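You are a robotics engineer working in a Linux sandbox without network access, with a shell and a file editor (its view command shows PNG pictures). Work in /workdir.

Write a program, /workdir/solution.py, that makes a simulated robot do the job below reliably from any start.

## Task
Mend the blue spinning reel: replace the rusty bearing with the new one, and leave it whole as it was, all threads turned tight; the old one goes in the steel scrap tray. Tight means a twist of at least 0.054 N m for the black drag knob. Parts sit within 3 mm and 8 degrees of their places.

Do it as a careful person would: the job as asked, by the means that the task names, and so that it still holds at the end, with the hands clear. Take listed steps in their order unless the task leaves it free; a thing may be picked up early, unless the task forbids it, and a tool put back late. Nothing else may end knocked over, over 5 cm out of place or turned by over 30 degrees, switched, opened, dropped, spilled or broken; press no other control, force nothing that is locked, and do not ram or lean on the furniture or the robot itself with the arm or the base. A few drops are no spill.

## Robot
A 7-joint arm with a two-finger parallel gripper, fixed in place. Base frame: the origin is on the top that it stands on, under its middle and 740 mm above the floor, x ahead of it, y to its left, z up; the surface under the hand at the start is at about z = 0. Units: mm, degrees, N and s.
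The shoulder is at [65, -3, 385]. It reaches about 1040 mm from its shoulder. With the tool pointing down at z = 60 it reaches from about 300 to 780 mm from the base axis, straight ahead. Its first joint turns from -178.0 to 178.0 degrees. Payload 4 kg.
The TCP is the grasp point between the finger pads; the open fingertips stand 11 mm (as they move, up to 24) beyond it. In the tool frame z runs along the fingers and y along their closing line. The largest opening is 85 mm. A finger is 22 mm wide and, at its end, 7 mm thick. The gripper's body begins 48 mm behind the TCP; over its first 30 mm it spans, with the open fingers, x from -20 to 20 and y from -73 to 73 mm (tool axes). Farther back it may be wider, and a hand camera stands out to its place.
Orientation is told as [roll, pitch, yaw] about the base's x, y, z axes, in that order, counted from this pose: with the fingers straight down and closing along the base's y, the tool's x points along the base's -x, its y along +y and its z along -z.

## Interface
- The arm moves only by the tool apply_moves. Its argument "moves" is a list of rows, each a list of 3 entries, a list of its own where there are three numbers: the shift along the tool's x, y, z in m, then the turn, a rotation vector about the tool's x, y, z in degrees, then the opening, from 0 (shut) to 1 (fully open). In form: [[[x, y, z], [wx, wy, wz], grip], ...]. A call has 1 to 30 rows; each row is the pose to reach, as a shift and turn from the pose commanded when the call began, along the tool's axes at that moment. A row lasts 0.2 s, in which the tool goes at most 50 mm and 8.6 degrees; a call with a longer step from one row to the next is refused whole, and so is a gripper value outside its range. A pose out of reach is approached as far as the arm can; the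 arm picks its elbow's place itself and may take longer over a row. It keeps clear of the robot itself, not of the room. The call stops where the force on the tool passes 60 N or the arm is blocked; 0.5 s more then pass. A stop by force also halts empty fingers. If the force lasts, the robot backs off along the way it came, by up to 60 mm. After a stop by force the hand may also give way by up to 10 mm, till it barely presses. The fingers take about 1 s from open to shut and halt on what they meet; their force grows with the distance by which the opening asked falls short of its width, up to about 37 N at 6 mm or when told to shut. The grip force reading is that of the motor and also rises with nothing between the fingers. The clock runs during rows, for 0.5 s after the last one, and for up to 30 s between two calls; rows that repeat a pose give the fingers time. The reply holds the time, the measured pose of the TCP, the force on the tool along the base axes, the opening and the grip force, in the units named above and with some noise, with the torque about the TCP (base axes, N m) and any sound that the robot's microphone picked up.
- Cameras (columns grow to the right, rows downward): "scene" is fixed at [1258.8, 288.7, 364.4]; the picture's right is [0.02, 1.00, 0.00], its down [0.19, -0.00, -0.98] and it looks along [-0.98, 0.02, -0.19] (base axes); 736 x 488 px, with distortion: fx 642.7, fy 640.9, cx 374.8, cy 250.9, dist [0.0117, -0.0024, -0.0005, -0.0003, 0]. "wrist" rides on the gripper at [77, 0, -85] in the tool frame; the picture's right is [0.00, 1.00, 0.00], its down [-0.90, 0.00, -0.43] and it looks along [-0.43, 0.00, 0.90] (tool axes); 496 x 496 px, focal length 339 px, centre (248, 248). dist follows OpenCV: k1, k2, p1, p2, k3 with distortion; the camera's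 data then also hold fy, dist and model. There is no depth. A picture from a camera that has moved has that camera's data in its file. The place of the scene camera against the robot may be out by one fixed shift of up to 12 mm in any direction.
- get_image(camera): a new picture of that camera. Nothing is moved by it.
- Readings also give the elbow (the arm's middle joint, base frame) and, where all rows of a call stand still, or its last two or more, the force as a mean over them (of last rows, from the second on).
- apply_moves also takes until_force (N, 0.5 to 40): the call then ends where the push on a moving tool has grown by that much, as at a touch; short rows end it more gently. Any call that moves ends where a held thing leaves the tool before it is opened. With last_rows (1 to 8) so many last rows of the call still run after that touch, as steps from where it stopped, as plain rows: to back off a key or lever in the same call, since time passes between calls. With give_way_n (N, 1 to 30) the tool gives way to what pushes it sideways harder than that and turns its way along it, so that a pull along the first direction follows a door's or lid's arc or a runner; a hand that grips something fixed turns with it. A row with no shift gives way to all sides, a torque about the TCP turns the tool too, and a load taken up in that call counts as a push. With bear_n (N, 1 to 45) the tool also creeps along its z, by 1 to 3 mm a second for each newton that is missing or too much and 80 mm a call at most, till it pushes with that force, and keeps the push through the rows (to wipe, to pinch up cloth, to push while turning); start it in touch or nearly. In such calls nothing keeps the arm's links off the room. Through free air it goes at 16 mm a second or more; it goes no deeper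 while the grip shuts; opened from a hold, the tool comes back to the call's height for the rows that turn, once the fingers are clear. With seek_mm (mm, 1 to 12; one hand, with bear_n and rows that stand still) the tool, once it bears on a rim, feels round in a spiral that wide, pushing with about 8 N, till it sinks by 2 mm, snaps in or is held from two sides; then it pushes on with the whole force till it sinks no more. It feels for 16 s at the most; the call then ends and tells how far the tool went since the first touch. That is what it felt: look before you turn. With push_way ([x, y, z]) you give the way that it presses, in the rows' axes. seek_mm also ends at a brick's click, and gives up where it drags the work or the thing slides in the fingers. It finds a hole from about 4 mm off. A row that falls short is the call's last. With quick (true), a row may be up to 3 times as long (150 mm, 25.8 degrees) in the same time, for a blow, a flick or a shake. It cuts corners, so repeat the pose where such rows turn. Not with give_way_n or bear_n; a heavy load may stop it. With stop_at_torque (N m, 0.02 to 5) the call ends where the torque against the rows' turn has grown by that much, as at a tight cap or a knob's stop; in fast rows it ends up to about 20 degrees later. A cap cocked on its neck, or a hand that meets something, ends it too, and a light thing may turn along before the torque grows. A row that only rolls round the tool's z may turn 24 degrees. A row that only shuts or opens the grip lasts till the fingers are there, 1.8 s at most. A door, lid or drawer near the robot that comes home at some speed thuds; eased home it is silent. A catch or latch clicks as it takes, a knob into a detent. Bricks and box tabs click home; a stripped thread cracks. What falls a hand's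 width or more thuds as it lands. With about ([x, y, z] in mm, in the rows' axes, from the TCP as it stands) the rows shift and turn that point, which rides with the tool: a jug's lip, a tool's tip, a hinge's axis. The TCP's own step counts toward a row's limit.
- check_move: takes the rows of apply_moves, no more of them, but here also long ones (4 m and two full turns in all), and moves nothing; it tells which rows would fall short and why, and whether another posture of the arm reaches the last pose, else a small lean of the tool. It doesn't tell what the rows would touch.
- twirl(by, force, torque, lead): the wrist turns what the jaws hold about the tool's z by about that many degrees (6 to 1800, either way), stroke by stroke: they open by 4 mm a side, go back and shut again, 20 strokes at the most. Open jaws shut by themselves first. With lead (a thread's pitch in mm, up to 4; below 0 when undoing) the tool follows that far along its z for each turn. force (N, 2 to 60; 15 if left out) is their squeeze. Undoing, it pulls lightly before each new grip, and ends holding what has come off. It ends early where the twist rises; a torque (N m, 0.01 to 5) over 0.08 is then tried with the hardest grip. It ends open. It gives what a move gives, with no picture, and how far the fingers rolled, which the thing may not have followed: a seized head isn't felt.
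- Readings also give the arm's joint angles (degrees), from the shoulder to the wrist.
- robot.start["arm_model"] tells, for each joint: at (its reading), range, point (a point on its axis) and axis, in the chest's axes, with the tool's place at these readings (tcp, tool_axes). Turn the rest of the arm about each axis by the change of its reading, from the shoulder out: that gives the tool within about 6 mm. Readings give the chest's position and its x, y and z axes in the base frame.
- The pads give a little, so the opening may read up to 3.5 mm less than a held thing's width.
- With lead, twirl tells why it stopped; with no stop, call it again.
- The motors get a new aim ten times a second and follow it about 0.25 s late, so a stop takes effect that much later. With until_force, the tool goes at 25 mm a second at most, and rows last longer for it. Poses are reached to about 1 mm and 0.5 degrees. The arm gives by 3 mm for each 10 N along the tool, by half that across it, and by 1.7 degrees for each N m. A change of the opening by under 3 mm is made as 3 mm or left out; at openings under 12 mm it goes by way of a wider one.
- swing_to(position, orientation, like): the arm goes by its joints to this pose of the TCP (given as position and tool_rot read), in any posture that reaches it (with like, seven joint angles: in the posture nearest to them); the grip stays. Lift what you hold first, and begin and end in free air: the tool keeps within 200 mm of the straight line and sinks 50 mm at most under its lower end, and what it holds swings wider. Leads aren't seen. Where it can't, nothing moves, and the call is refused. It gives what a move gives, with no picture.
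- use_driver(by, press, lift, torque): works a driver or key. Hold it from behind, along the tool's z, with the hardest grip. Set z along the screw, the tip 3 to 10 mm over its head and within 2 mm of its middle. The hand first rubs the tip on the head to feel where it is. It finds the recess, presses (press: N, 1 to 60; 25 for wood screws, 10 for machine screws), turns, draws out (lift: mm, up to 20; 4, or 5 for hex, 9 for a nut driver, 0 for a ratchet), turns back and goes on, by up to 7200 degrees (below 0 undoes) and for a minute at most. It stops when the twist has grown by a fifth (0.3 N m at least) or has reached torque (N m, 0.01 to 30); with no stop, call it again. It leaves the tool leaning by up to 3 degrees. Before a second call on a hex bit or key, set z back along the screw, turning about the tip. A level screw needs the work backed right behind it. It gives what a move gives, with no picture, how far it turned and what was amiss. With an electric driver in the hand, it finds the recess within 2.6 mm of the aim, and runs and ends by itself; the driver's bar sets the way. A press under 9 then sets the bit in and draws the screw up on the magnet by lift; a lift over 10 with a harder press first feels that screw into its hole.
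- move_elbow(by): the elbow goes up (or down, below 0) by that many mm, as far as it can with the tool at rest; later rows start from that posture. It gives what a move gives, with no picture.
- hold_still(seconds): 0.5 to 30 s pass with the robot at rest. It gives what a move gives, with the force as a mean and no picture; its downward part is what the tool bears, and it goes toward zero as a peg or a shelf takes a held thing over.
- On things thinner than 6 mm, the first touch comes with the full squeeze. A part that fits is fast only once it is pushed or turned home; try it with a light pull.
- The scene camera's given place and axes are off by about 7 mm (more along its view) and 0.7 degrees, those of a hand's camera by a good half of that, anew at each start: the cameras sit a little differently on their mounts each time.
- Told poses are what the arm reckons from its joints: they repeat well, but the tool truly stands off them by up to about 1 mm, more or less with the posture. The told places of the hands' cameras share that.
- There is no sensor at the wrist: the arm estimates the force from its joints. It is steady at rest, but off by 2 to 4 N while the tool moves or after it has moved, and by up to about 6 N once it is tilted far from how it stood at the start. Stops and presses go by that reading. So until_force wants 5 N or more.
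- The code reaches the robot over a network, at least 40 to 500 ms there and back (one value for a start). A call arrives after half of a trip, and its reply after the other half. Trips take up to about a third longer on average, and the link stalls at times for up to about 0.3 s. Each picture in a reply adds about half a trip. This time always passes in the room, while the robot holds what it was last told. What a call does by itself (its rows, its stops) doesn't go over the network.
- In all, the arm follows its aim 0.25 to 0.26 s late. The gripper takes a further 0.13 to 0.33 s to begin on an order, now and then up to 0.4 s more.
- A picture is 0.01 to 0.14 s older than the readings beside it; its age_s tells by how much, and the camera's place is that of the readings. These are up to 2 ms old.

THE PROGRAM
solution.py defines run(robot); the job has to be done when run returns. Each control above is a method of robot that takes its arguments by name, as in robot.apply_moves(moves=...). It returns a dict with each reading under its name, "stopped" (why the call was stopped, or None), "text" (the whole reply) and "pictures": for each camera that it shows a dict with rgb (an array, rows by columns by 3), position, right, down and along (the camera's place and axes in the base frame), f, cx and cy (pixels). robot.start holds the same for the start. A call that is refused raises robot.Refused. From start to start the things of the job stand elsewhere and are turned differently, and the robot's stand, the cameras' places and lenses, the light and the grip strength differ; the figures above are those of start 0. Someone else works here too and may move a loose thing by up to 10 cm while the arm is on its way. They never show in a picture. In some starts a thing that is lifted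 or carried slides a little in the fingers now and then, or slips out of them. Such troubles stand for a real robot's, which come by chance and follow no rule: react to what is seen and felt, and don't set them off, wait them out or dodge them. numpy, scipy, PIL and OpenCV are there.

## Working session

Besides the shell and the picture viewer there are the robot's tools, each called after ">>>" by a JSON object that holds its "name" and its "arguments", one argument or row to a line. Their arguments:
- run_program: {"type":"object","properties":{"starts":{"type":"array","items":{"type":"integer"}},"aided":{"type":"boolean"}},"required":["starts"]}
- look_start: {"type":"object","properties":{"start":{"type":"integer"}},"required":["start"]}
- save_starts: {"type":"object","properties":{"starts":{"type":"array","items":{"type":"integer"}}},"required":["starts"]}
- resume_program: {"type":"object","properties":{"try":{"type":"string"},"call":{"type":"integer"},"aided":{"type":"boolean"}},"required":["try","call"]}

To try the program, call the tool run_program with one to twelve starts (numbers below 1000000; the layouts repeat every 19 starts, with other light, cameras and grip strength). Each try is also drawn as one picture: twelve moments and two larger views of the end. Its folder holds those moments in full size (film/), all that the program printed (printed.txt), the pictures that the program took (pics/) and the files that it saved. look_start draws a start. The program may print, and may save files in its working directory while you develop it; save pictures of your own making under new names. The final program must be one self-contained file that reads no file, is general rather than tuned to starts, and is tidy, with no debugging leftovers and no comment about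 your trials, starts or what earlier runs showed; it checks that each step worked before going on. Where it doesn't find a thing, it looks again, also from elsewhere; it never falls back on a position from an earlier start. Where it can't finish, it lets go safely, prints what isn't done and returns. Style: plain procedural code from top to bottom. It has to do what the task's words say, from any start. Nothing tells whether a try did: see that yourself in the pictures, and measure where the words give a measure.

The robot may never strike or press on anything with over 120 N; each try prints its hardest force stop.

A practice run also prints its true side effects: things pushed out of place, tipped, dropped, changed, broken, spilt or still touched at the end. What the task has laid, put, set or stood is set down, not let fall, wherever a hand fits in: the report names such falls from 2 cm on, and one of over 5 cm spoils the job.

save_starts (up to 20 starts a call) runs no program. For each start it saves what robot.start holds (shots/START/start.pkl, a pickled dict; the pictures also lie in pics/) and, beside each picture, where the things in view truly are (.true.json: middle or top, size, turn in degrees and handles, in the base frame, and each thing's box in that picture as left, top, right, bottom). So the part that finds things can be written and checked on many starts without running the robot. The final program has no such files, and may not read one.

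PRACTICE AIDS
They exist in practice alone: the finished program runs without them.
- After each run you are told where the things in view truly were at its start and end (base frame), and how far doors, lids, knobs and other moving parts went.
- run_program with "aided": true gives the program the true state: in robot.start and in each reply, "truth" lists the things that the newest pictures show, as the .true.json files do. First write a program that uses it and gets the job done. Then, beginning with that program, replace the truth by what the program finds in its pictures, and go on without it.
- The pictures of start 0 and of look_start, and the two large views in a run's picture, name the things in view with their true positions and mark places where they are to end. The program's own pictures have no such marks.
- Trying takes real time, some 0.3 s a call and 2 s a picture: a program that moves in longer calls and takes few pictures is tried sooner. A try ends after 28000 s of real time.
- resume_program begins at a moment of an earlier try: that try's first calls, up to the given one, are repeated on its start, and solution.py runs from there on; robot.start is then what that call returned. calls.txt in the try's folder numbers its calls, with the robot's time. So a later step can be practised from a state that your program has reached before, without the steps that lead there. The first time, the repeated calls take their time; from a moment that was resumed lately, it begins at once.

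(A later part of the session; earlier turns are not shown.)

```bash
cd /workdir; ls -la --time-style=full-iso runs/014_start*/{p001.pkl,log.txt} | awk '{print $7,$9}'; grep -v -E "^   \.|touch$|^PIC" runs/014_start13/log.txt | cut -c1-200 | sed -n '8,$p'
```

```text
21:59:33.770604384 runs/014_start0/log.txt
21:43:28.312436615 runs/014_start0/p001.pkl
22:05:51.257213787 runs/014_start13/log.txt
21:43:28.753933770 runs/014_start13/p001.pkl
21:59:25.179854759 runs/014_start3/log.txt
21:43:28.534739684 runs/014_start3/p001.pkl
22:00:16.034529013 runs/014_start9/log.txt
21:43:28.954996704 runs/014_start9/p001.pkl
calibrated [  3.56  -1.42   6.92   0.08   0.07   0.05 489.65 364.74] [ 0.28 -0.3  -0.02 -0.23  0.14  0.24 -0.11 -0.02 -0.15  0.11  0.89 -0.35  1.73  0.27  0.25  0.18]
tray 1.00 [360.78 384.61  10.  ]
tray again 1.00 [360.29 385.74  10.  ]
  likely new bearing 0.58 [369.29 511.24  23.  ]
  lie new bearing 0.34 0.46 [369.77 513.17  13.  ] [369.62 516.75  14.09] 52 90
  is_part new bearing [369.62 516.75  14.09] [0.   0.79 0.62] [0.45 0.3 ] [0.59 0.46]
===== take off the drag knob
  is_part drag knob [489.78 364.51 174.  ] [0. 0. 1.] [0.65] [0.59]
pull 0.00 [0.7, 2.7, -3.7] 4.36
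pull 0.00 [0.6, 3.6, -4.3] 4.86
pull 1.90 [1.8, 1.0, -1.4] 5.00
spot drag knob [544.46 463.18  14.  ] offset=[ 0.   0.  21.4] yaw=280.31 lean=0 slide=0 bite=3 room=17.01 cost=1.20
  taken 0 3125
===== take off the spool
  is_part spool [489.58 365.14 169.5 ] [0. 0. 1.] [0.5] [0.63]
spot spool [454.46 473.18  14.  ] offset=[ 0.    0.   17.04] yaw=270.00 lean=0 slide=0 bite=3 room=13.04 cost=3.92
  taken 0 5004
===== take off the click gear
  is_part click gear [489.7  365.02 146.  ] [0. 0. 1.] [0.45] [0.73]
spot click gear [604.46 453.18  14.  ] offset=[ 0.    0.   21.09] yaw=300.00 lean=0 slide=0 bite=3 room=13.95 cost=3.31
  taken 0 2060
===== put the rusty bearing in the scrap tray
  is_part rusty bearing [489.21 365.1  137.  ] [0. 0. 1.] [0.51] [0.54]
tray 1.00 [359.53 381.41  10.  ]
tray pose [359.53 381.41  43.9 ] offset=[ 0.   0.  21.4] yaw=315.30 lean=0 slide=0.00 bite=3.00 room=8.98 cost=13.85
tray near 0.95 [360.85 385.11  10.  ]
  likely rusty bearing 0.86 [360.02 380.28  23.  ]
  lie rusty bearing 1.01 1.13 [360.21 380.49  25.  ] [360.06 380.9   27.  ] 0 0
  is_part rusty bearing [360.06 380.9   27.  ] [0. 0. 1.] [0.79 0.78] [0.43 0.5 ]
tray 0.95 [360.7  381.36  10.  ]
===== fit the new bearing
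  likely new bearing 0.62 [366.12 511.16  23.  ]
  likely new bearing 0.48 [360.12 379.16  23.  ]
  lie new bearing 0.84 0.96 [368.79 515.78  11.  ] [369.19 514.77   9.  ] 0 0
  is_part new bearing [369.19 514.77   9.  ] [0. 0. 1.] [0.34 0.83] [0.3  0.79]
grasp new bearing offset=[ 0.   6.  21.4] yaw=270 lean=0 slide=-6 bite=3 room=6.36 cost=36.30 hold=4.50 width=19.70 opening=32.00 square=False
  is_part new bearing [368.56 515.17   9.  ] [0. 0. 1.] [0.79 0.77] [0.85 0.64]
spot new bearing [364.46 463.18  14.  ] offset=[-4.24  4.24 21.4 ] yaw=315.00 lean=0 slide=-6 bite=3 room=17.28 cost=19.80
  taken 0 1789
  likely new bearing 1.09 [369.49 455.79  23.  ]
  likely new bearing 0.48 [360.96 379.68  23.  ]
  lie new bearing 1.26 1.38 [369.69 455.92  21.  ] [369.39 456.25  23.  ] 0 0
  is_part new bearing [369.39 456.25  23.  ] [0. 0. 1.] [0.87 0.83] [0.84 0.77]
grasp new bearing offset=[ 0.   0.  21.4] yaw=315.00 lean=0 slide=0 bite=3 room=5.03 cost=19.95 hold=4.50 width=19.70 opening=32.00 square=True
  is_part new bearing [369.04 457.49  23.  ] [0. 0. 1.] [0.82 0.83] [0.94 0.78]
  is_part collar [489.4  364.27 128.  ] [0. 0. 1.] [0.65] [0.68]
in hand new bearing 1.16 [ 0.7 -0.  -0. ]
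seated new bearing 0.20
height on shaft new bearing [-0.1  -0.95 -3.  ]
  is_part new bearing [489.31 363.32 134.  ] [0. 0. 1.] [0.56 0.68] [0.72 0.87]
===== fit the click gear
  likely click gear 1.14 [603.72 451.83  23.  ]
  lie click gear 1.18 1.30 [603.8  452.41  23.  ] [603.81 452.41  23.  ] 0 0
  is_part click gear [603.81 452.41  23.  ] [0. 0. 1.] [0.8  0.75] [0.9  0.81]
grasp click gear offset=[ 0.    0.   21.09] yaw=300.20 lean=0 slide=0 bite=3 room=13.89 cost=2.62 hold=4.50 width=24.30 opening=36.00 square=True
  is_part click gear [603.72 453.8   23.  ] [0. 0. 1.] [0.64 0.63] [0.89 0.88]
  is_part new bearing [489.41 363.89 137.  ] [0. 0. 1.] [0.6] [0.65]
in hand click gear 1.03 [ 0.57 -0.45 -0.  ]
seated click gear -0.10
height on shaft click gear [0.   0.58 0.  ]
  is_part click gear [489.42 364.46 146.  ] [0. 0. 1.] [0.52 0.58] [0.76 0.95]
===== fit the spool
  likely spool 1.11 [453.55 471.17  58.5 ]
  lie spool 1.04 1.16 [453.82 471.07  56.5 ] [453.7  471.41  58.5 ] 0 0
  is_part spool [453.7  471.41  58.5 ] [0. 0. 1.] [0.64 0.59] [1.   0.81]
grasp spool offset=[ 0.    0.   17.04] yaw=270.00 lean=0 slide=0 bite=3 room=13.04 cost=4.72 hold=39.00 width=56.30 opening=72.00 square=True
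  is_part spool [453.91 472.45  58.5 ] [0. 0. 1.] [0.56 0.6 ] [0.8  0.83]
  is_part click gear [489.41 363.98 146.  ] [0. 0. 1.] [0.53] [0.85]
in hand spool 0.59 [ 1.19 -0.48 -0.  ]
     >> the tool went since the first touch: [-0.7, 2.9, -29.0] | stopped in row 3: it sank and bears again, or is held from two sides; the commanded pose is now the measured one
seated spool -0.40
height on shaft spool [ 0.48  0.56 -2.  ]
  is_part spool [489.89 364.54 167.5 ] [0. 0. 1.] [0.47 0.5 ] [0.64 0.4 ]
===== screw the drag knob tight
  likely drag knob 0.68 [545.21 460.43  19.  ]
  lie drag knob 0.49 0.61 [545.17 461.54  19.  ] [545.09 461.59  19.  ] 0 0
  is_part drag knob [545.09 461.59  19.  ] [0. 0. 1.] [0.23 0.27] [0.59 0.32]
  likely drag knob 0.69 [545.07 461.74  19.  ]
  lie drag knob 0.57 0.69 [545.16 461.74  19.  ] [545.14 461.8   19.  ] 0 0
  is_part drag knob [545.14 461.8   19.  ] [0. 0. 1.] [0.32 0.33] [0.6  0.28]
grasp drag knob offset=[ 0.   0.  21.4] yaw=281.35 lean=0 slide=0 bite=3 room=16.95 cost=1.15 hold=10.80 width=6.50 opening=24.00 square=True
  is_part drag knob [544.83 462.59  19.  ] [0. 0. 1.] [0.58 0.23] [0.57 0.28]
  is_part spool [489.56 364.57 169.5 ] [0. 0. 1.] [0.49] [0.4]
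in hand drag knob 0.46 [ 0.86 -0.54  0.  ]
knob touch 173.90
pull 0.00 [3.1, 0.0, -6.3] 4.42
     >> stopped in row 6: the torque grew by the amount asked; the commanded pose is now the measured one
twist 172.90 0.12 -0.06 6.80 0.08
twist 171.40 0.36 -0.06 6.80 0.08
PRINT The drag knob is tight: 0.36 N m.
height on shaft drag knob [-0.51  0.09 -2.  ]
  is_part drag knob [489.05 364.66 172.  ] [0. 0. 1.] [0.66 0.68] [0.57 0.54]
PRINT The reel is mended.
CPU 25.21 wall 1345.05
```

View /workdir/runs/014_start13/film.png

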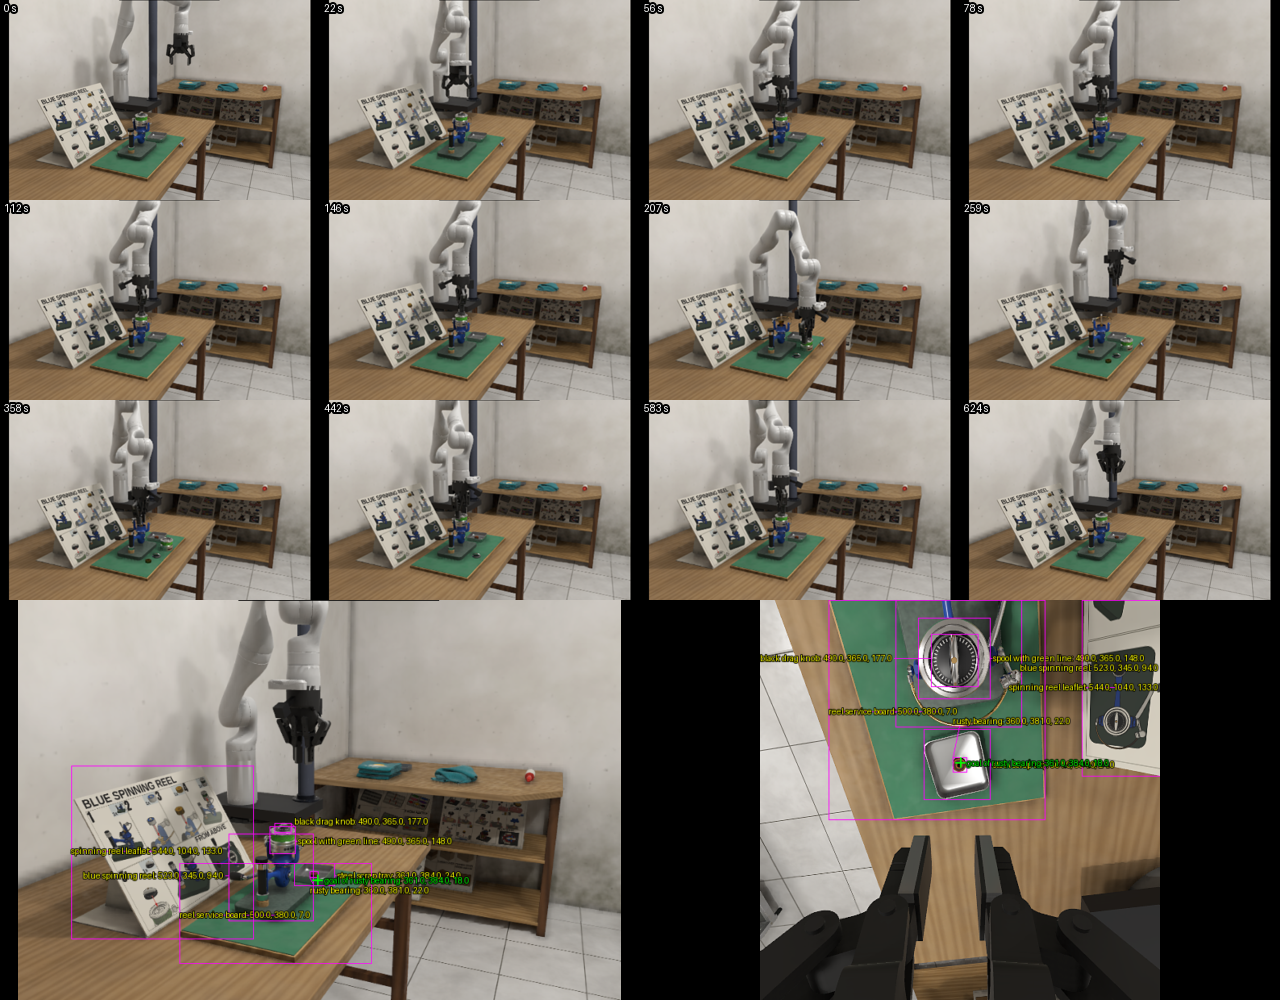

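```bash
cd /workdir && wc -l src/*.py && cat src/a_head.py src/b_vision.py
```

```text
  104 src/a_head.py
  205 src/b_vision.py
  252 src/c_motion.py
  266 src/d_look.py
   39 src/dev.py
  534 src/e_task.py
 1400 total
"""Replace the rusty bearing of the blue spinning reel.

The drag knob, the spool and the click gear come off the shaft and are parked on the board,
the rusty bearing goes into the scrap tray, and the reel is built up again on the new bearing.
Lengths are in mm and angles in degrees, in the base frame unless a comment says otherwise.
"""
import itertools
from types import SimpleNamespace

import cv2
import numpy as np
from scipy.optimize import least_squares
from scipy.spatial.transform import Rotation

UP = np.array([0.0, 0.0, 1.0])
BOARD_TOP, STAND_TOP, TRAY_FLOOR, SHAFT_TOP = 14.0, 28.0, 18.0, 174.0
TRAVEL_Z = 232.0                 # the fingertips pass over the reel when the TCP is this high
THREAD_PITCH, THREAD_LENGTH = 1.0, 5.0
TIGHT_TWIST = 0.3                # N m; well over the 0.054 asked and over the reading's noise

# seat: height of the part's underside on the reel. face: height of its round pattern over its
# underside. hold: height at which it is gripped. width: what the jaws read when they hold it.
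# edges: radii of the face's circles. tint: a colour, its band, and the bands that lack it.
BEARING = dict(seat=128.0, face=9.0, height=9.0, radius=10.0, hold=4.5, width=19.7, opening=32.0,
               edges=(3.2, 5.0, 8.0, 10.0))
PARTS = {
    "drag knob": dict(seat=169.0, face=5.0, height=16.0, radius=17.5, hold=10.8, width=6.5, opening=24.0,
                      edges=(13.6, 17.0), tint=("dark", (7.0, 13.0), [(19.5, 24.0)])),
    "spool": dict(seat=125.0, face=44.5, height=47.0, radius=28.5, hold=39.0, width=56.3, opening=72.0,
                  edges=(3.8, 9.5, 13.7, 18.2, 28.0), tint=("steel", (6.0, 26.0), [(30.0, 36.0)])),
    "click gear": dict(seat=137.0, face=9.0, height=9.0, radius=12.0, hold=4.5, width=24.3, opening=36.0,
                       edges=(3.3, 11.4), tint=("brass", (4.0, 11.0), [(0.0, 2.8), (12.5, 15.0)])),
    "rusty bearing": dict(BEARING, tint=("rust", (3.5, 10.0), [(11.0, 14.0)])),
    "new bearing": dict(BEARING, tint=("blue", (5.2, 7.8), [(3.2, 4.8), (8.3, 10.0)])),
    "collar": dict(seat=128.0, face=0.0, radius=7.5, edges=(7.5,), tint=("brass", (3.5, 7.0), [(8.0, 11.0)])),
}

# Shapes are rounded boxes: x, y, yaw, half length, half width, rounding, top.
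# The reel's are told from its shaft, with x toward the bail and y toward the crank.
STAND = (-37, 0, 0, 77, 48, 10, STAND_TOP)
REEL_SHAPES = [(-95, 0, 0, 0, 0, 15, 134), (-50, 0, 0, 45, 0, 8, 108), (0, 0, 0, 0, 0, 30, 187),
               (0, 0, 0, 0, 22, 22, 138), (12, 4, 0, 0, 0, 50, 140), (21, 51, 0, 0, 0, 12, 142),
               (-29, 48, -24, 32, 0, 8, 80), (-59, 78, 0, 0, 14, 11, 80)]
# The leaflet leans away from the board's edge on the side of the crank.
LEAFLET_SHAPES = [(0, 330 + 25 * i, 0, 340, 200, 0, min(55 * (i + 1), 270)) for i in range(5)]
BOARD_HALF, TRAY_HALF, TRAY_TOP = (220, 125), (45, 40), 34.0

S = SimpleNamespace()            # what is known of the robot and the room


class Setback(Exception):
    """A step went wrong in a way that another attempt may put right."""


class GiveUp(Exception):
    """The job cannot be finished."""


# ---------------------------------------------------------------- geometry

def wrap(angle, period=360.0):
    return (angle + period / 2) % period - period / 2


def heading(angle):
    return np.array([np.cos(np.radians(angle)), np.sin(np.radians(angle)), 0.0])


def bearing_of(vector):
    return float(np.degrees(np.arctan2(vector[1], vector[0])))


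def at_height(point, z):
    return np.array([point[0], point[1], z], float)


def placed(shape, pose):
    """A shape that is told in the frame of pose (x, y, yaw), in the base frame."""
    x, y, _ = at_height(pose, 0) + shape[0] * heading(pose[2]) + shape[1] * heading(pose[2] + 90)
    return (x, y, shape[2] + pose[2], *shape[3:])


def outside(points, shape):
    """How far points lie outside a shape, seen from above (negative inside)."""
    offset = np.asarray(points)[..., :2] - shape[:2]
    along = np.abs(offset @ heading(shape[2])[:2]) - shape[3]
    across = np.abs(offset @ heading(shape[2] + 90)[:2]) - shape[4]
    corner = np.hypot(np.maximum(along, 0), np.maximum(across, 0))
    return corner + np.minimum(np.maximum(along, across), 0) - shape[5]


def disc(radius):
    return (0, 0, 0, 0, 0, radius)


def box(half, grow=0.0, rounding=0.0):
    return (0, 0, 0, half[0] - rounding + grow, half[1] - rounding + grow, rounding)


def tilted(tilt, toward):
    """Axes of a face whose normal (the third column) leans by tilt toward a direction."""
    return Rotation.from_rotvec(tilt * heading(toward + 90), degrees=True).as_matrix()


# ---------------------------------------------------------------- pictures

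def camera(picture, error=None):
    """Place and axes of a picture's camera, less the error of its mount."""
    error = picture["error"] if error is None else error
    axes = np.array([picture["right"], picture["down"], picture["along"]]).T
    return picture["position"] + axes @ error[:3], axes @ Rotation.from_rotvec(error[3:], degrees=True).as_matrix()


def project(picture, points, error=None):
    origin, axes = camera(picture, error)
    local = (np.asarray(points, float) - origin) @ axes
    return local[..., :2] / np.maximum(local[..., 2:], 1.0) * picture["f"] + (picture["cx"], picture["cy"])


def grid(half, step):
    count = int(round(half / step))
    return np.stack(np.meshgrid(*[np.arange(-count, count + 1) * step] * 2), axis=-1)


def flat_view(picture, centre, half, step, axes=np.eye(3)):
    """The picture laid onto a plane through centre: its colours, what of it is seen, its points."""
    points = centre + grid(half, step) @ axes[:, :2].T
    pixels = project(picture, points).astype(np.float32)
    colours = cv2.remap(picture["rgb"].astype(np.float32), pixels, None, cv2.INTER_LINEAR, cv2.BORDER_REPLICATE)
    seen = cv2.remap(picture["clear"], pixels, None, cv2.INTER_NEAREST) > 0
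    return colours, seen, points


def tint(colours, name):
    """How much each pixel is of the named colour, from 0 to 1."""
    red, green, blue = np.moveaxis(colours, -1, 0)
    total = red + green + blue + 30
    most, least = colours.max(axis=-1), colours.min(axis=-1)
    value, low, high = {
        "mat": (np.minimum(green - red, 2 * (green - blue)) / total, 0.05, 0.10),
        "blue": ((blue - np.maximum(red, green)) / total, 0.02, 0.14),
        "brass": ((np.minimum(red, green) - blue) / total, 0.10, 0.20),
        "rust": ((red - green) / total, 0.09, 0.18),
        "steel": ((most - least) / total, 0.10, 0.05),
        "dark": (most, 110.0, 60.0),
    }[name]
    return np.clip((value - low) / (high - low), 0, 1).astype(np.float32)


def sweep(image, kernel):
    return cv2.filter2D(image.astype(np.float32), -1, kernel.astype(np.float32), borderType=cv2.BORDER_CONSTANT)


def mean_within(values, seen, region):
    """At each place, the mean of the seen values in a region round it; less where little is seen."""
    return sweep(values * seen, region) / np.maximum(sweep(seen, region), 0.6 * region.sum())


def peak(score, points):
    """The highest score and its place, refined between the grid's points."""
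    row, column = np.unravel_index(np.argmax(score), score.shape)
    place = points[row, column].copy()
    if 0 < row < score.shape[0] - 1 and 0 < column < score.shape[1] - 1:
        for before, after in (((row - 1, column), (row + 1, column)), ((row, column - 1), (row, column + 1))):
            bend = 2 * score[row, column] - score[before] - score[after]
            if bend > 1e-9:
                place += (points[after] - points[before]) * (score[after] - score[before]) / (4 * bend)
    return float(score[row, column]), place


def face_scores(picture, name, centre, reach, step, axes=np.eye(3)):
    """How well a part's face fits at each place near centre: by its circles and by its colour."""
    part = PARTS[name]
    colour, band, other_bands = part["tint"]
    size = other_bands[-1][1]
    colours, seen, points = flat_view(picture, centre, reach + size, step, axes)
    offsets = grid(size, step)
    radius = np.hypot(offsets[..., 0], offsets[..., 1])
    outward = np.exp(2j * np.arctan2(offsets[..., 1], offsets[..., 0]))

    pixel = np.linalg.norm(camera(picture)[0] - centre) / picture["f"]
    soft = cv2.GaussianBlur(np.log(colours + 25), (0, 0), max(0.6, (0.8 if name == "click gear" else 0.3) / step))
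    slope = (cv2.Sobel(soft, -1, 1, 0) + 1j * cv2.Sobel(soft, -1, 0, 1)) / (8 * step)
    weak = (0.12 if name == "click gear" else 0.10) / max(pixel, 0.5)
    lines = (slope ** 2).sum(axis=-1) / ((np.abs(slope) ** 2).sum(axis=-1) + weak ** 2) * seen
    rings = [np.exp(-0.5 * ((radius - edge) / (0.6 * step + 0.2)) ** 2) for edge in part["edges"]]
    kernel = sum(ring / ring.sum() * edge for ring, edge in zip(rings, np.sqrt(part["edges"])))
    kernel /= kernel.sum()
    if name == "drag knob":                                  # the scale's ticks run across the circles
        ticks = np.clip(1.2 - np.abs(radius - 15.2), 0, 1)
        kernel = 0.5 * kernel - ticks / ticks.sum() * (pixel < 0.75) + 0.5 * kernel * (pixel >= 0.75)
    circles = sweep(lines.real, kernel * outward.real) + sweep(lines.imag, kernel * outward.imag)

    def within(limits):
        return np.clip(np.minimum(radius - limits[0], limits[1] - radius) / step + 0.5, 0, 1)

    shade = tint(colours, colour)
    inside = mean_within(shade, seen, within(band))
    contrast = inside - mean_within(shade, seen, sum(within(other) for other in other_bands))
    inner = (slice(len(radius) // 2, -(len(radius) // 2)),) * 2
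    return circles[inner], contrast[inner], points[inner]


def fit_face(pictures, name, centre, reach, rises=(0.0,), axes=np.eye(3), step=0.5):
    """The place near centre at which a part's face fits all the pictures best, and its score."""
    best = (-np.inf, centre)
    for rise in rises:
        maps = [face_scores(picture, name, centre + rise * axes[:, 2], reach, step, axes) for picture in pictures]
        score = np.mean([circles + 0.5 * contrast for circles, contrast, _ in maps], axis=0)
        best = max(best, peak(score, maps[0][2]), key=lambda found: found[0])
    return best


def fin_direction(picture, face):
    """The direction of the knob's fin, from the run of its edges."""
    colours, _, _ = flat_view(picture, face + 7 * UP, 12, 0.3)
    soft = cv2.GaussianBlur(np.log(colours.mean(axis=-1) + 25), (0, 0), 1.5)
    slope = cv2.Sobel(soft, -1, 1, 0) + 1j * cv2.Sobel(soft, -1, 0, 1)
    middle = np.linalg.norm(grid(12, 0.3), axis=-1) < 8.5
    return float(np.degrees(np.angle((slope[middle] ** 2).sum())) / 2 + 90)


def fit_outline(layers, points, step, size, yaws, allowed=True):
    """The pose (x, y, yaw) at which shapes fit colour maps best, and its score.

    Each layer is (map, seen, weight, shape, hole): the map's mean within shape, less hole.
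    """
    offsets = grid(size, step)
    best = (-np.inf, None)
    for yaw in yaws:
        score = 0
        for values, seen, weight, shape, hole in layers:
            region = np.clip(0.5 - outside(offsets, placed(shape, (0, 0, yaw))) / step, 0, 1)
            if hole:
                region *= np.clip(0.5 + outside(offsets, placed(hole, (0, 0, yaw))) / step, 0, 1)
            score = score + weight * mean_within(values, seen, region)
        value, place = peak(np.where(allowed, score, -1.0), points)
        if value > best[0]:
            best = (value, np.array([place[0], place[1], yaw]))
    return best


def mat_middle(picture):
    """The middle of the largest patch of green mat in a picture, or None."""
    mat = tint(cv2.GaussianBlur(picture["rgb"].astype(np.float32), (0, 0), 1.5), "mat") > 0.7
    mat = cv2.morphologyEx((mat & (picture["clear"] > 0)).astype(np.uint8), cv2.MORPH_OPEN, np.ones((5, 5)))
    count, labels, stats, _ = cv2.connectedComponentsWithStats(mat)
    if count < 2 or stats[1:, cv2.CC_STAT_AREA].max() < 1500:
        return None
    rows, columns = np.nonzero(labels == 1 + np.argmax(stats[1:, cv2.CC_STAT_AREA]))
    origin, axes = camera(picture)
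    rays = np.stack([columns - picture["cx"], rows - picture["cy"], np.full(len(rows), picture["f"])], -1) @ axes.T
    rays = rays[rays[:, 2] < -0.05 * picture["f"]]
    if len(rays) < 1000:
        return None
    spots = origin + rays * (BOARD_TOP - origin[2]) / rays[:, 2:]
    return at_height(cv2.minAreaRect(spots[:, :2].astype(np.float32))[0], BOARD_TOP)


def fit_board(picture, near):
    colours, seen, points = flat_view(picture, at_height(near, BOARD_TOP), 420, 4)
    mat = tint(colours, "mat")
    layers = [(mat, seen, 1, box(BOARD_HALF, -3), box(BOARD_HALF, -27)),
              (mat, seen, -1, box(BOARD_HALF, 21), box(BOARD_HALF, -3))]
    _, pose = fit_outline(layers, points, 4, 290, range(0, 180, 6))
    return fit_outline(layers, points, 4, 290, pose[2] + np.arange(-4, 4.1, 1))


def fit_reel(picture, near):
    """The reel's pose from its grey stand, its blue leg and the black cap of its post."""
    def layer(z, colour):
        colours, seen, points = flat_view(picture, at_height(near, z), 330, 3)
        return tint(colours, colour), seen, points

    mat, seen, points = layer(STAND_TOP, "mat")
    blue, dark = layer(95, "blue")[:2], layer(133, "dark")[:2]
    leg, cap = (-55, 0, 0, 18, 0, 4), (-95, 0, 0, 0, 0, 11)
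    layers = [(mat, seen, 1.0, (*STAND[:5], 24), STAND), (mat, seen, -1.0, STAND, (*STAND[:3], 62, 33, 10)),
              (*blue, 0.5, leg, None), (*blue, -0.5, (-55, 0, 0, 18, 24, 0), (-55, 0, 0, 20, 11, 0)),
              (*dark, 0.4, cap, None), (*dark, -0.4, (*cap[:5], 24), (*cap[:5], 16)),
              (*layer(122, "mat")[:2], -0.5, disc(20), None)]
    _, pose = fit_outline(layers, points, 3, 160, range(0, 360, 6))
    return fit_outline(layers, points, 3, 160, pose[2] + np.arange(-4, 4.1, 1))


def hidden(picture, points, shapes):
    """Which points the shapes cover or hide from the picture's camera."""
    origin = camera(picture)[0]
    covered = np.zeros(points.shape[:-1], bool)
    for shape in shapes:
        for z in np.linspace(points[..., 2].max(), shape[6], 6) if shape[6] > points[..., 2].max() else []:
            covered |= outside(points + (origin - points) * (z - points[..., 2:]) / (origin[2] - points[..., 2:]), shape) < 0
    return covered


def fit_tray(picture, near, reach):
    """The tray: a steel-coloured box with none of that colour round it."""
    colours, seen, points = flat_view(picture, at_height(near, TRAY_TOP - 7), reach + 75, 2.5)
    steel = tint(colours, "steel")
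    seen &= ~hidden(picture, points, reel_shapes() + part_shapes(skip=("rusty bearing",)))
    seen &= outside(points, placed(STAND, S.reel)) > 3
    allowed = (outside(points, placed(box(BOARD_HALF), S.board)) < 90) & (outside(points, placed(STAND, S.reel)) > 25)
    allowed &= (outside(points, placed(LEAFLET_SHAPES[0], S.reel)) > 15) & (outside(points, (*near[:2], 0, 0, 0, reach)) < 0)
    layers = [(steel, seen, 1, box(TRAY_HALF, -3, 8), None),
              (1 - steel, seen, 1, box(TRAY_HALF, 18, 12), box(TRAY_HALF, 5, 10))]
    score, pose = fit_outline(layers, points, 2.5, 85, range(0, 180, 10), allowed)
    return score - 1, pose
```

```bash
cd /workdir && cat src/d_look.py
```

```text
# ---------------------------------------------------------------- looking for things

def prepared(picture, on_hand=True):
    """A picture with its camera's error, and a mask of where the fingers leave it clear."""
    clear = np.ones(picture["rgb"].shape[:2], np.uint8)
    if on_hand:
        half, tip = S.reply["width"] / 2, tip_reach(S.reply["width"])
        picture = dict(picture, error=S.camera_error)
        for side in (-1, 1):
            for outline in ([(11, half, tip), (11, half + 14, tip), (11, half + 14, tip - 38), (11, half, tip - 38),
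                             (-11, half, tip - 38), (-11, half, tip)],
                            [(20, half + 4, tip - 36), (20, half + 32, tip - 40), (20, 73, -55), (20, 4, -55)]):
                corners = project(picture, S.position + (np.array(outline) * (1, side, 1)) @ S.axes.T)
                cv2.fillConvexPoly(clear, cv2.convexHull(np.round(corners).astype(np.int32)), 0)
        clear[440:] = 0
    return dict(picture, clear=clear, error=S.camera_error if on_hand else np.zeros(6))


def snap(name="wrist"):
    picture = prepared(S.robot.get_image(camera=name)["pictures"][name], name == "wrist")
    keep(picture)  #D
    return picture


def view_pose(point, z, yaw, slant):
    """Where the TCP stands, at height z, when the camera sees a point at a slant from the vertical."""
    return at_height(point + (77 - (z + 85 - point[2]) * np.tan(np.radians(slant))) * heading(yaw), z)


def look_at(point, slant=12.0, z=TRAVEL_Z, unlike=()):
    """A picture of a point from above, past the reel, and from a side unlike those of other pictures."""
    z = max(z, travel_height())
    rim = point + 18 * np.array([heading(angle) for angle in range(0, 360, 90)])
    options = []
    for yaw, lean in itertools.product(S.yaw + np.arange(-180, 180, 20), (0, 20)):
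        axes = hand_axes(yaw, lean)
        position = within_reach(view_pose(point, z, yaw, slant) + 0.5 * lean * (heading(yaw) * -3 + UP), axes)
        along = axes @ (-0.43, 0, 0.903)
        view = dict(position=position + axes @ (77, 0, -85), right=axes[:, 1], down=np.cross(along, axes[:, 1]),
                    along=along, f=340, cx=248, cy=248, error=np.zeros(6))
        pixels = project(view, rim)
        sight = (point - view["position"]) / (point - view["position"])[2]
        alike = sum(max(0, 0.35 - np.linalg.norm(sight - (point - other["position"]) / (point - other["position"])[2]))
                    for other in unlike)
        cost = (0.1 * abs(unwound(position, yaw) - S.yaw) + lean + 300 * alike
                + 100 * hidden(view, rim, reel_shapes() if S.reel is not None else []).mean()
                + max(0, 35 - pixels.min(), pixels[:, 0].max() - 460, pixels[:, 1].max() - 275))
        if abs(wrist_angle(position, yaw)) < 140:
            options.append((cost, yaw, lean, position))
    for _, yaw, lean, position in sorted(options, key=lambda option: option[0]):
        if S.reel is None or clearance(position, hand_axes(yaw, lean), hand_points(85, 50), obstacles()) > 10:
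            travel(position, yaw, lean)
            return snap()
    raise Setback("there is no room to look from")


def find_board():
    """Find the board and the reel on it, from high above."""
    guesses = [mat_middle(snap("scene")), mat_middle(snap())]
    guesses = [guess for guess in guesses if guess is not None and 250 < np.linalg.norm(guess[:2]) < 950]
    guesses += [S.shoulder * (1, 1, 0) + 520 * heading(angle) for angle in (0, 40, -40, 80, -80, 120, -120)]
    for guess in guesses:
        unwind_arm(guess)
        middle = mat_middle(snap())
        if middle is not None and find_reel(middle):
            return
    raise GiveUp("the reel was not found")


def find_reel(near):
    pictures = []
    for _ in range(3):
        pictures.append(look_at(at_height(near, BOARD_TOP), 12, 400, pictures))
        board_score, board = fit_board(pictures[-1], near)
        reel_score, reel = fit_reel(pictures[-1], board if board_score > 0.5 else near)
        dbg("board", board_score, board, "reel", reel_score, reel)  #D
        if board_score > 0.55 and reel_score > 0.85:
            S.board, S.reel = board, reel
            return True
        near = board if board_score > 0.4 else near
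    return False


def calibrate_camera():
    """Find the shaft and the error of the camera's mount, by seeing the knob from several sides."""
    face = at_height(S.reel, PARTS["drag knob"]["seat"] + PARTS["drag knob"]["face"])
    middle = unwound(face, bearing_of(face - S.shoulder) + 180)
    views = []
    for turn, z, slant in ((0, 330, 18), (100, 245, 26), (0, 245, 2), (0, 245, 26), (-100, 245, 26)):
        travel(view_pose(face, z, middle + turn, slant), middle + turn)
        picture = snap()
        score, found = fit_face([picture], "drag knob", face, 14 if views else 30)
        dbg("cal", score, found)  #D
        if score > 0.45:
            face = found if not views else face
            views.append((picture, project(picture, found)))
    if len(views) < 4:
        raise Setback("the drag knob was not seen on the reel")

    def misses(x):
        seen = [project(picture, (x[6], x[7], face[2]), x[:6]) - pixel for picture, pixel in views]
        return np.concatenate([*seen, x[:3] / 4, x[3:6] / 0.3])

    fit = least_squares(misses, np.r_[np.zeros(6), face[:2]], loss="soft_l1")
    dbg("calibrated", fit.x, fit.fun)  #D
    if np.abs(fit.fun[:-6]).max() > 4:
        raise Setback("the views of the drag knob disagree")
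    S.camera_error = fit.x[:6]
    S.reel[:2] = fit.x[6:]


def tour():
    """Places to look at so as to see all of the board and the table round it."""
    spots = [(130, -80), (130, 50), (-20, -115), (-165, -70), (-165, 50), (-20, 85), (240, -10), (-270, 0)]
    return [at_height(placed((u, v, 0), S.reel), BOARD_TOP) for u, v in spots]


def find_tray():
    """Look for the tray where it was last, then all round; a second look from above confirms it."""
    pictures = []
    for spot in ([] if S.tray is None else [at_height(S.tray, BOARD_TOP)]) + 2 * tour():
        pictures.append(look_at(spot, 10, 300, pictures[-8:-7]))
        score, pose = fit_tray(pictures[-1], spot, 200)
        dbg("tray", score, pose)  #D
        if score > 0.5 and np.linalg.norm(pose[:2] - spot[:2]) > 40:
            score, pose = fit_tray(look_at(at_height(pose, BOARD_TOP), 8, 300), pose, 60)
            dbg("tray again", score, pose)  #D
        if score > 0.55:
            S.tray = pose
            return
    raise GiveUp("the scrap tray was not found")


def likely_places(picture, name, near):
    """Where in a picture a loose part may lie, the likeliest first."""
    part = PARTS[name]
    circles, contrast, points = face_scores(picture, name, at_height(near, BOARD_TOP + part["face"]), 190, 1.0)
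    score = np.minimum(circles, 0.6) + 0.6 * contrast
    if name != "drag knob" and name != "spool":              # a patch of its colour may be the part aslant
        colours, seen, _ = flat_view(picture, at_height(near, BOARD_TOP + part["face"]), 190, 1.0)
        shade, radius = tint(colours, part["tint"][0]) * seen, np.linalg.norm(grid(24, 1.0), axis=-1)
        patch = mean_within(shade, seen, radius < 9) - 2 * mean_within(shade, seen, (radius > 16) & (radius < 24))
        score = np.maximum(score, np.minimum(0.3 + 1.5 * patch, 0.62))
    off_limits = hidden(picture, points[::2, ::2], reel_shapes())
    off_limits |= outside(points[::2, ::2], placed(LEAFLET_SHAPES[0], S.reel)) < -10
    off_limits |= outside(points[::2, ::2], placed(box(BOARD_HALF), S.board)) > 130
    score *= ~off_limits.repeat(2, axis=0).repeat(2, axis=1)[:len(score), :len(score)]
    for shape in part_shapes(skip=(name,)):
        score[outside(points, shape) < 0] *= 0.8
    places = []
    while len(places) < 3 and score.max() > 0.45:
        value, place = peak(score, points)
        dbg("  likely", name, value, place)  #D
        places.append(place)
        score[np.linalg.norm(points - place, axis=-1) < part["radius"] + 12] = 0
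    return places


def is_part(pictures, name, face, axes):
    """Whether a fitted face is the part's: its circles in every picture, its colour in one at least."""
    maps = [face_scores(picture, name, face, 0.5, 0.5, axes) for picture in pictures]
    circles, contrast = [m[0][1, 1] for m in maps], [m[1][1, 1] for m in maps]
    dbg("  is_part", name, face, axes[:, 2], np.array(circles), np.array(contrast))  #D
    return min(circles) > 0.18 and np.mean(circles) > 0.3 and max(contrast) > 0.25


def fit_lie(pictures, name, near):
    """How a part lies: the middle and the axes of its face, flat unless a slant fits clearly better."""
    ray = (camera(pictures[0])[0] - near) / (camera(pictures[0])[0] - near)[2]
    flat_score, flat = max((fit_face(pictures, name, near + ray * rise, 5, step=0.7) for rise in range(-20, 23, 2)),
                           key=lambda found: found[0])
    best = (flat_score + 0.12, flat, 0, 0)
    if flat_score < 0.85:
        for tilt, toward, rise in itertools.product((25, 45, 65), range(0, 360, 30), range(-20, 17, 4)):
            score, face = fit_face(pictures, name, near + ray * rise, 5, axes=tilted(tilt, toward), step=1.0)
            if score > best[0]:
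                best = (score, face, tilt, toward)
    _, face, tilt, toward = best
    if tilt:
        _, face, tilt, toward = max(((*fit_face(pictures, name, face, 3, (-1.5, 0, 1.5), tilted(a, b), 0.7), a, b)
                                     for a in tilt + np.arange(-14, 15, 7) for b in toward + np.arange(-20, 21, 10)),
                                    key=lambda found: found[0])
    else:                                                    # a flat part rests on the top that it is nearest to
        rises = [top[6] + PARTS[name]["face"] - face[2] for top in supports() if outside(face, top) < 3]
        _, face = fit_face(pictures, name, face + ray * next((rise for rise in rises if -4 < rise < 7), 1.5), 3)
    dbg("  lie", name, flat_score, best[0], flat, face, tilt, toward)  #D
    return SimpleNamespace(face=face, tilt=tilt, toward=toward, axes=tilted(tilt, toward), pictures=pictures)


def find_part(name):
    """Look for a loose part where it was last, then all round; tells how it lies."""
    pictures, tried = [], []
    for spot in ([S.last_seen[name]] if name in S.last_seen else []) + 2 * tour():
        pictures.append(look_at(spot, 2, unlike=pictures[-8:-7]))
        for place in likely_places(pictures[-1], name, spot):
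            if sum(np.linalg.norm(place - other) < 12 for other in tried) >= 2:
                continue
            tried.append(place)
            lie = fit_lie([pictures[-1], look_at(place, 24, unlike=pictures[-1:])], name, place)
            if is_part(lie.pictures, name, lie.face, lie.axes):
                S.places[name] = S.last_seen[name] = lie.face - PARTS[name]["face"] * lie.axes[:, 2]
                return lie
    S.places.pop(name, None)
    return None


def working_yaw():
    """The yaw at which the fingers close along the reel, between the arms of its rotor."""
    shaft = at_height(S.reel, 0)
    yaws = [S.reel[2] + 90, S.reel[2] - 90]
    return unwound(shaft, yaws[0] if abs(wrist_angle(shaft, yaws[0])) < 125 else yaws[1])


def top_part():
    return S.stack[-1] if S.stack else "collar"


def top_face():
    """The middle of the face of the top part on the shaft."""
    return at_height(S.reel, PARTS[top_part()]["seat"] + PARTS[top_part()]["face"] + S.rise)


def sight_shaft(yaw):
    """Look at the top part on the shaft and take the shaft's place from it; None if it is not there."""
    name, face = top_part(), top_face()
    travel(view_pose(face, travel_height(), yaw, 8 if S.held else 18), yaw)
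    picture = snap()
    _, face = fit_face([picture], name, face, 14)
    if not is_part([picture], name, face, np.eye(3)) and not is_part([snap()], name, face, np.eye(3)):
        return None
    S.reel[:2] = face[:2]
    return picture


def find_shaft(yaw):
    """As sight_shaft, but looks for the reel anew if it is not where it was."""
    picture = sight_shaft(yaw)
    if picture is None and find_reel(S.reel):
        picture = sight_shaft(yaw)
    if picture is None:
        raise Setback(f"the {top_part()} was not seen on the reel")
    return picture


def height_on_shaft(name):
    """How far a part is over its seat, from two views; None if it is not on the shaft."""
    face = at_height(S.reel, PARTS[name]["seat"] + PARTS[name]["face"])
    pictures, yaw = [], S.yaw if abs(wrist_angle(face, S.yaw)) < 130 else working_yaw()
    for slant in (24, -2):
        travel(view_pose(face, TRAVEL_Z + 10, yaw, slant), yaw)
        pictures.append(snap())
    _, found = fit_face(pictures, name, face, 5, np.arange(-6, SHAFT_TOP + 6 - PARTS[name]["seat"], 1.0))
    dbg("height on shaft", name, found - face)  #D
    return found[2] - face[2] if is_part(pictures, name, found, np.eye(3)) else None


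def offset_in_hand(picture):
    """Where the held part's axis is from the TCP, or None if it does not sit square in the fingers."""
    name = S.held.name
    centre = S.position + (PARTS[name]["face"] - S.held.drop) * UP
    score, face = fit_face([dict(picture, clear=np.ones_like(picture["clear"]))], name, centre, 7)
    offset = at_height(face - centre, 0)
    dbg("in hand", name, score, S.axes.T @ offset)  #D
    return offset if score > 0.3 else None
```

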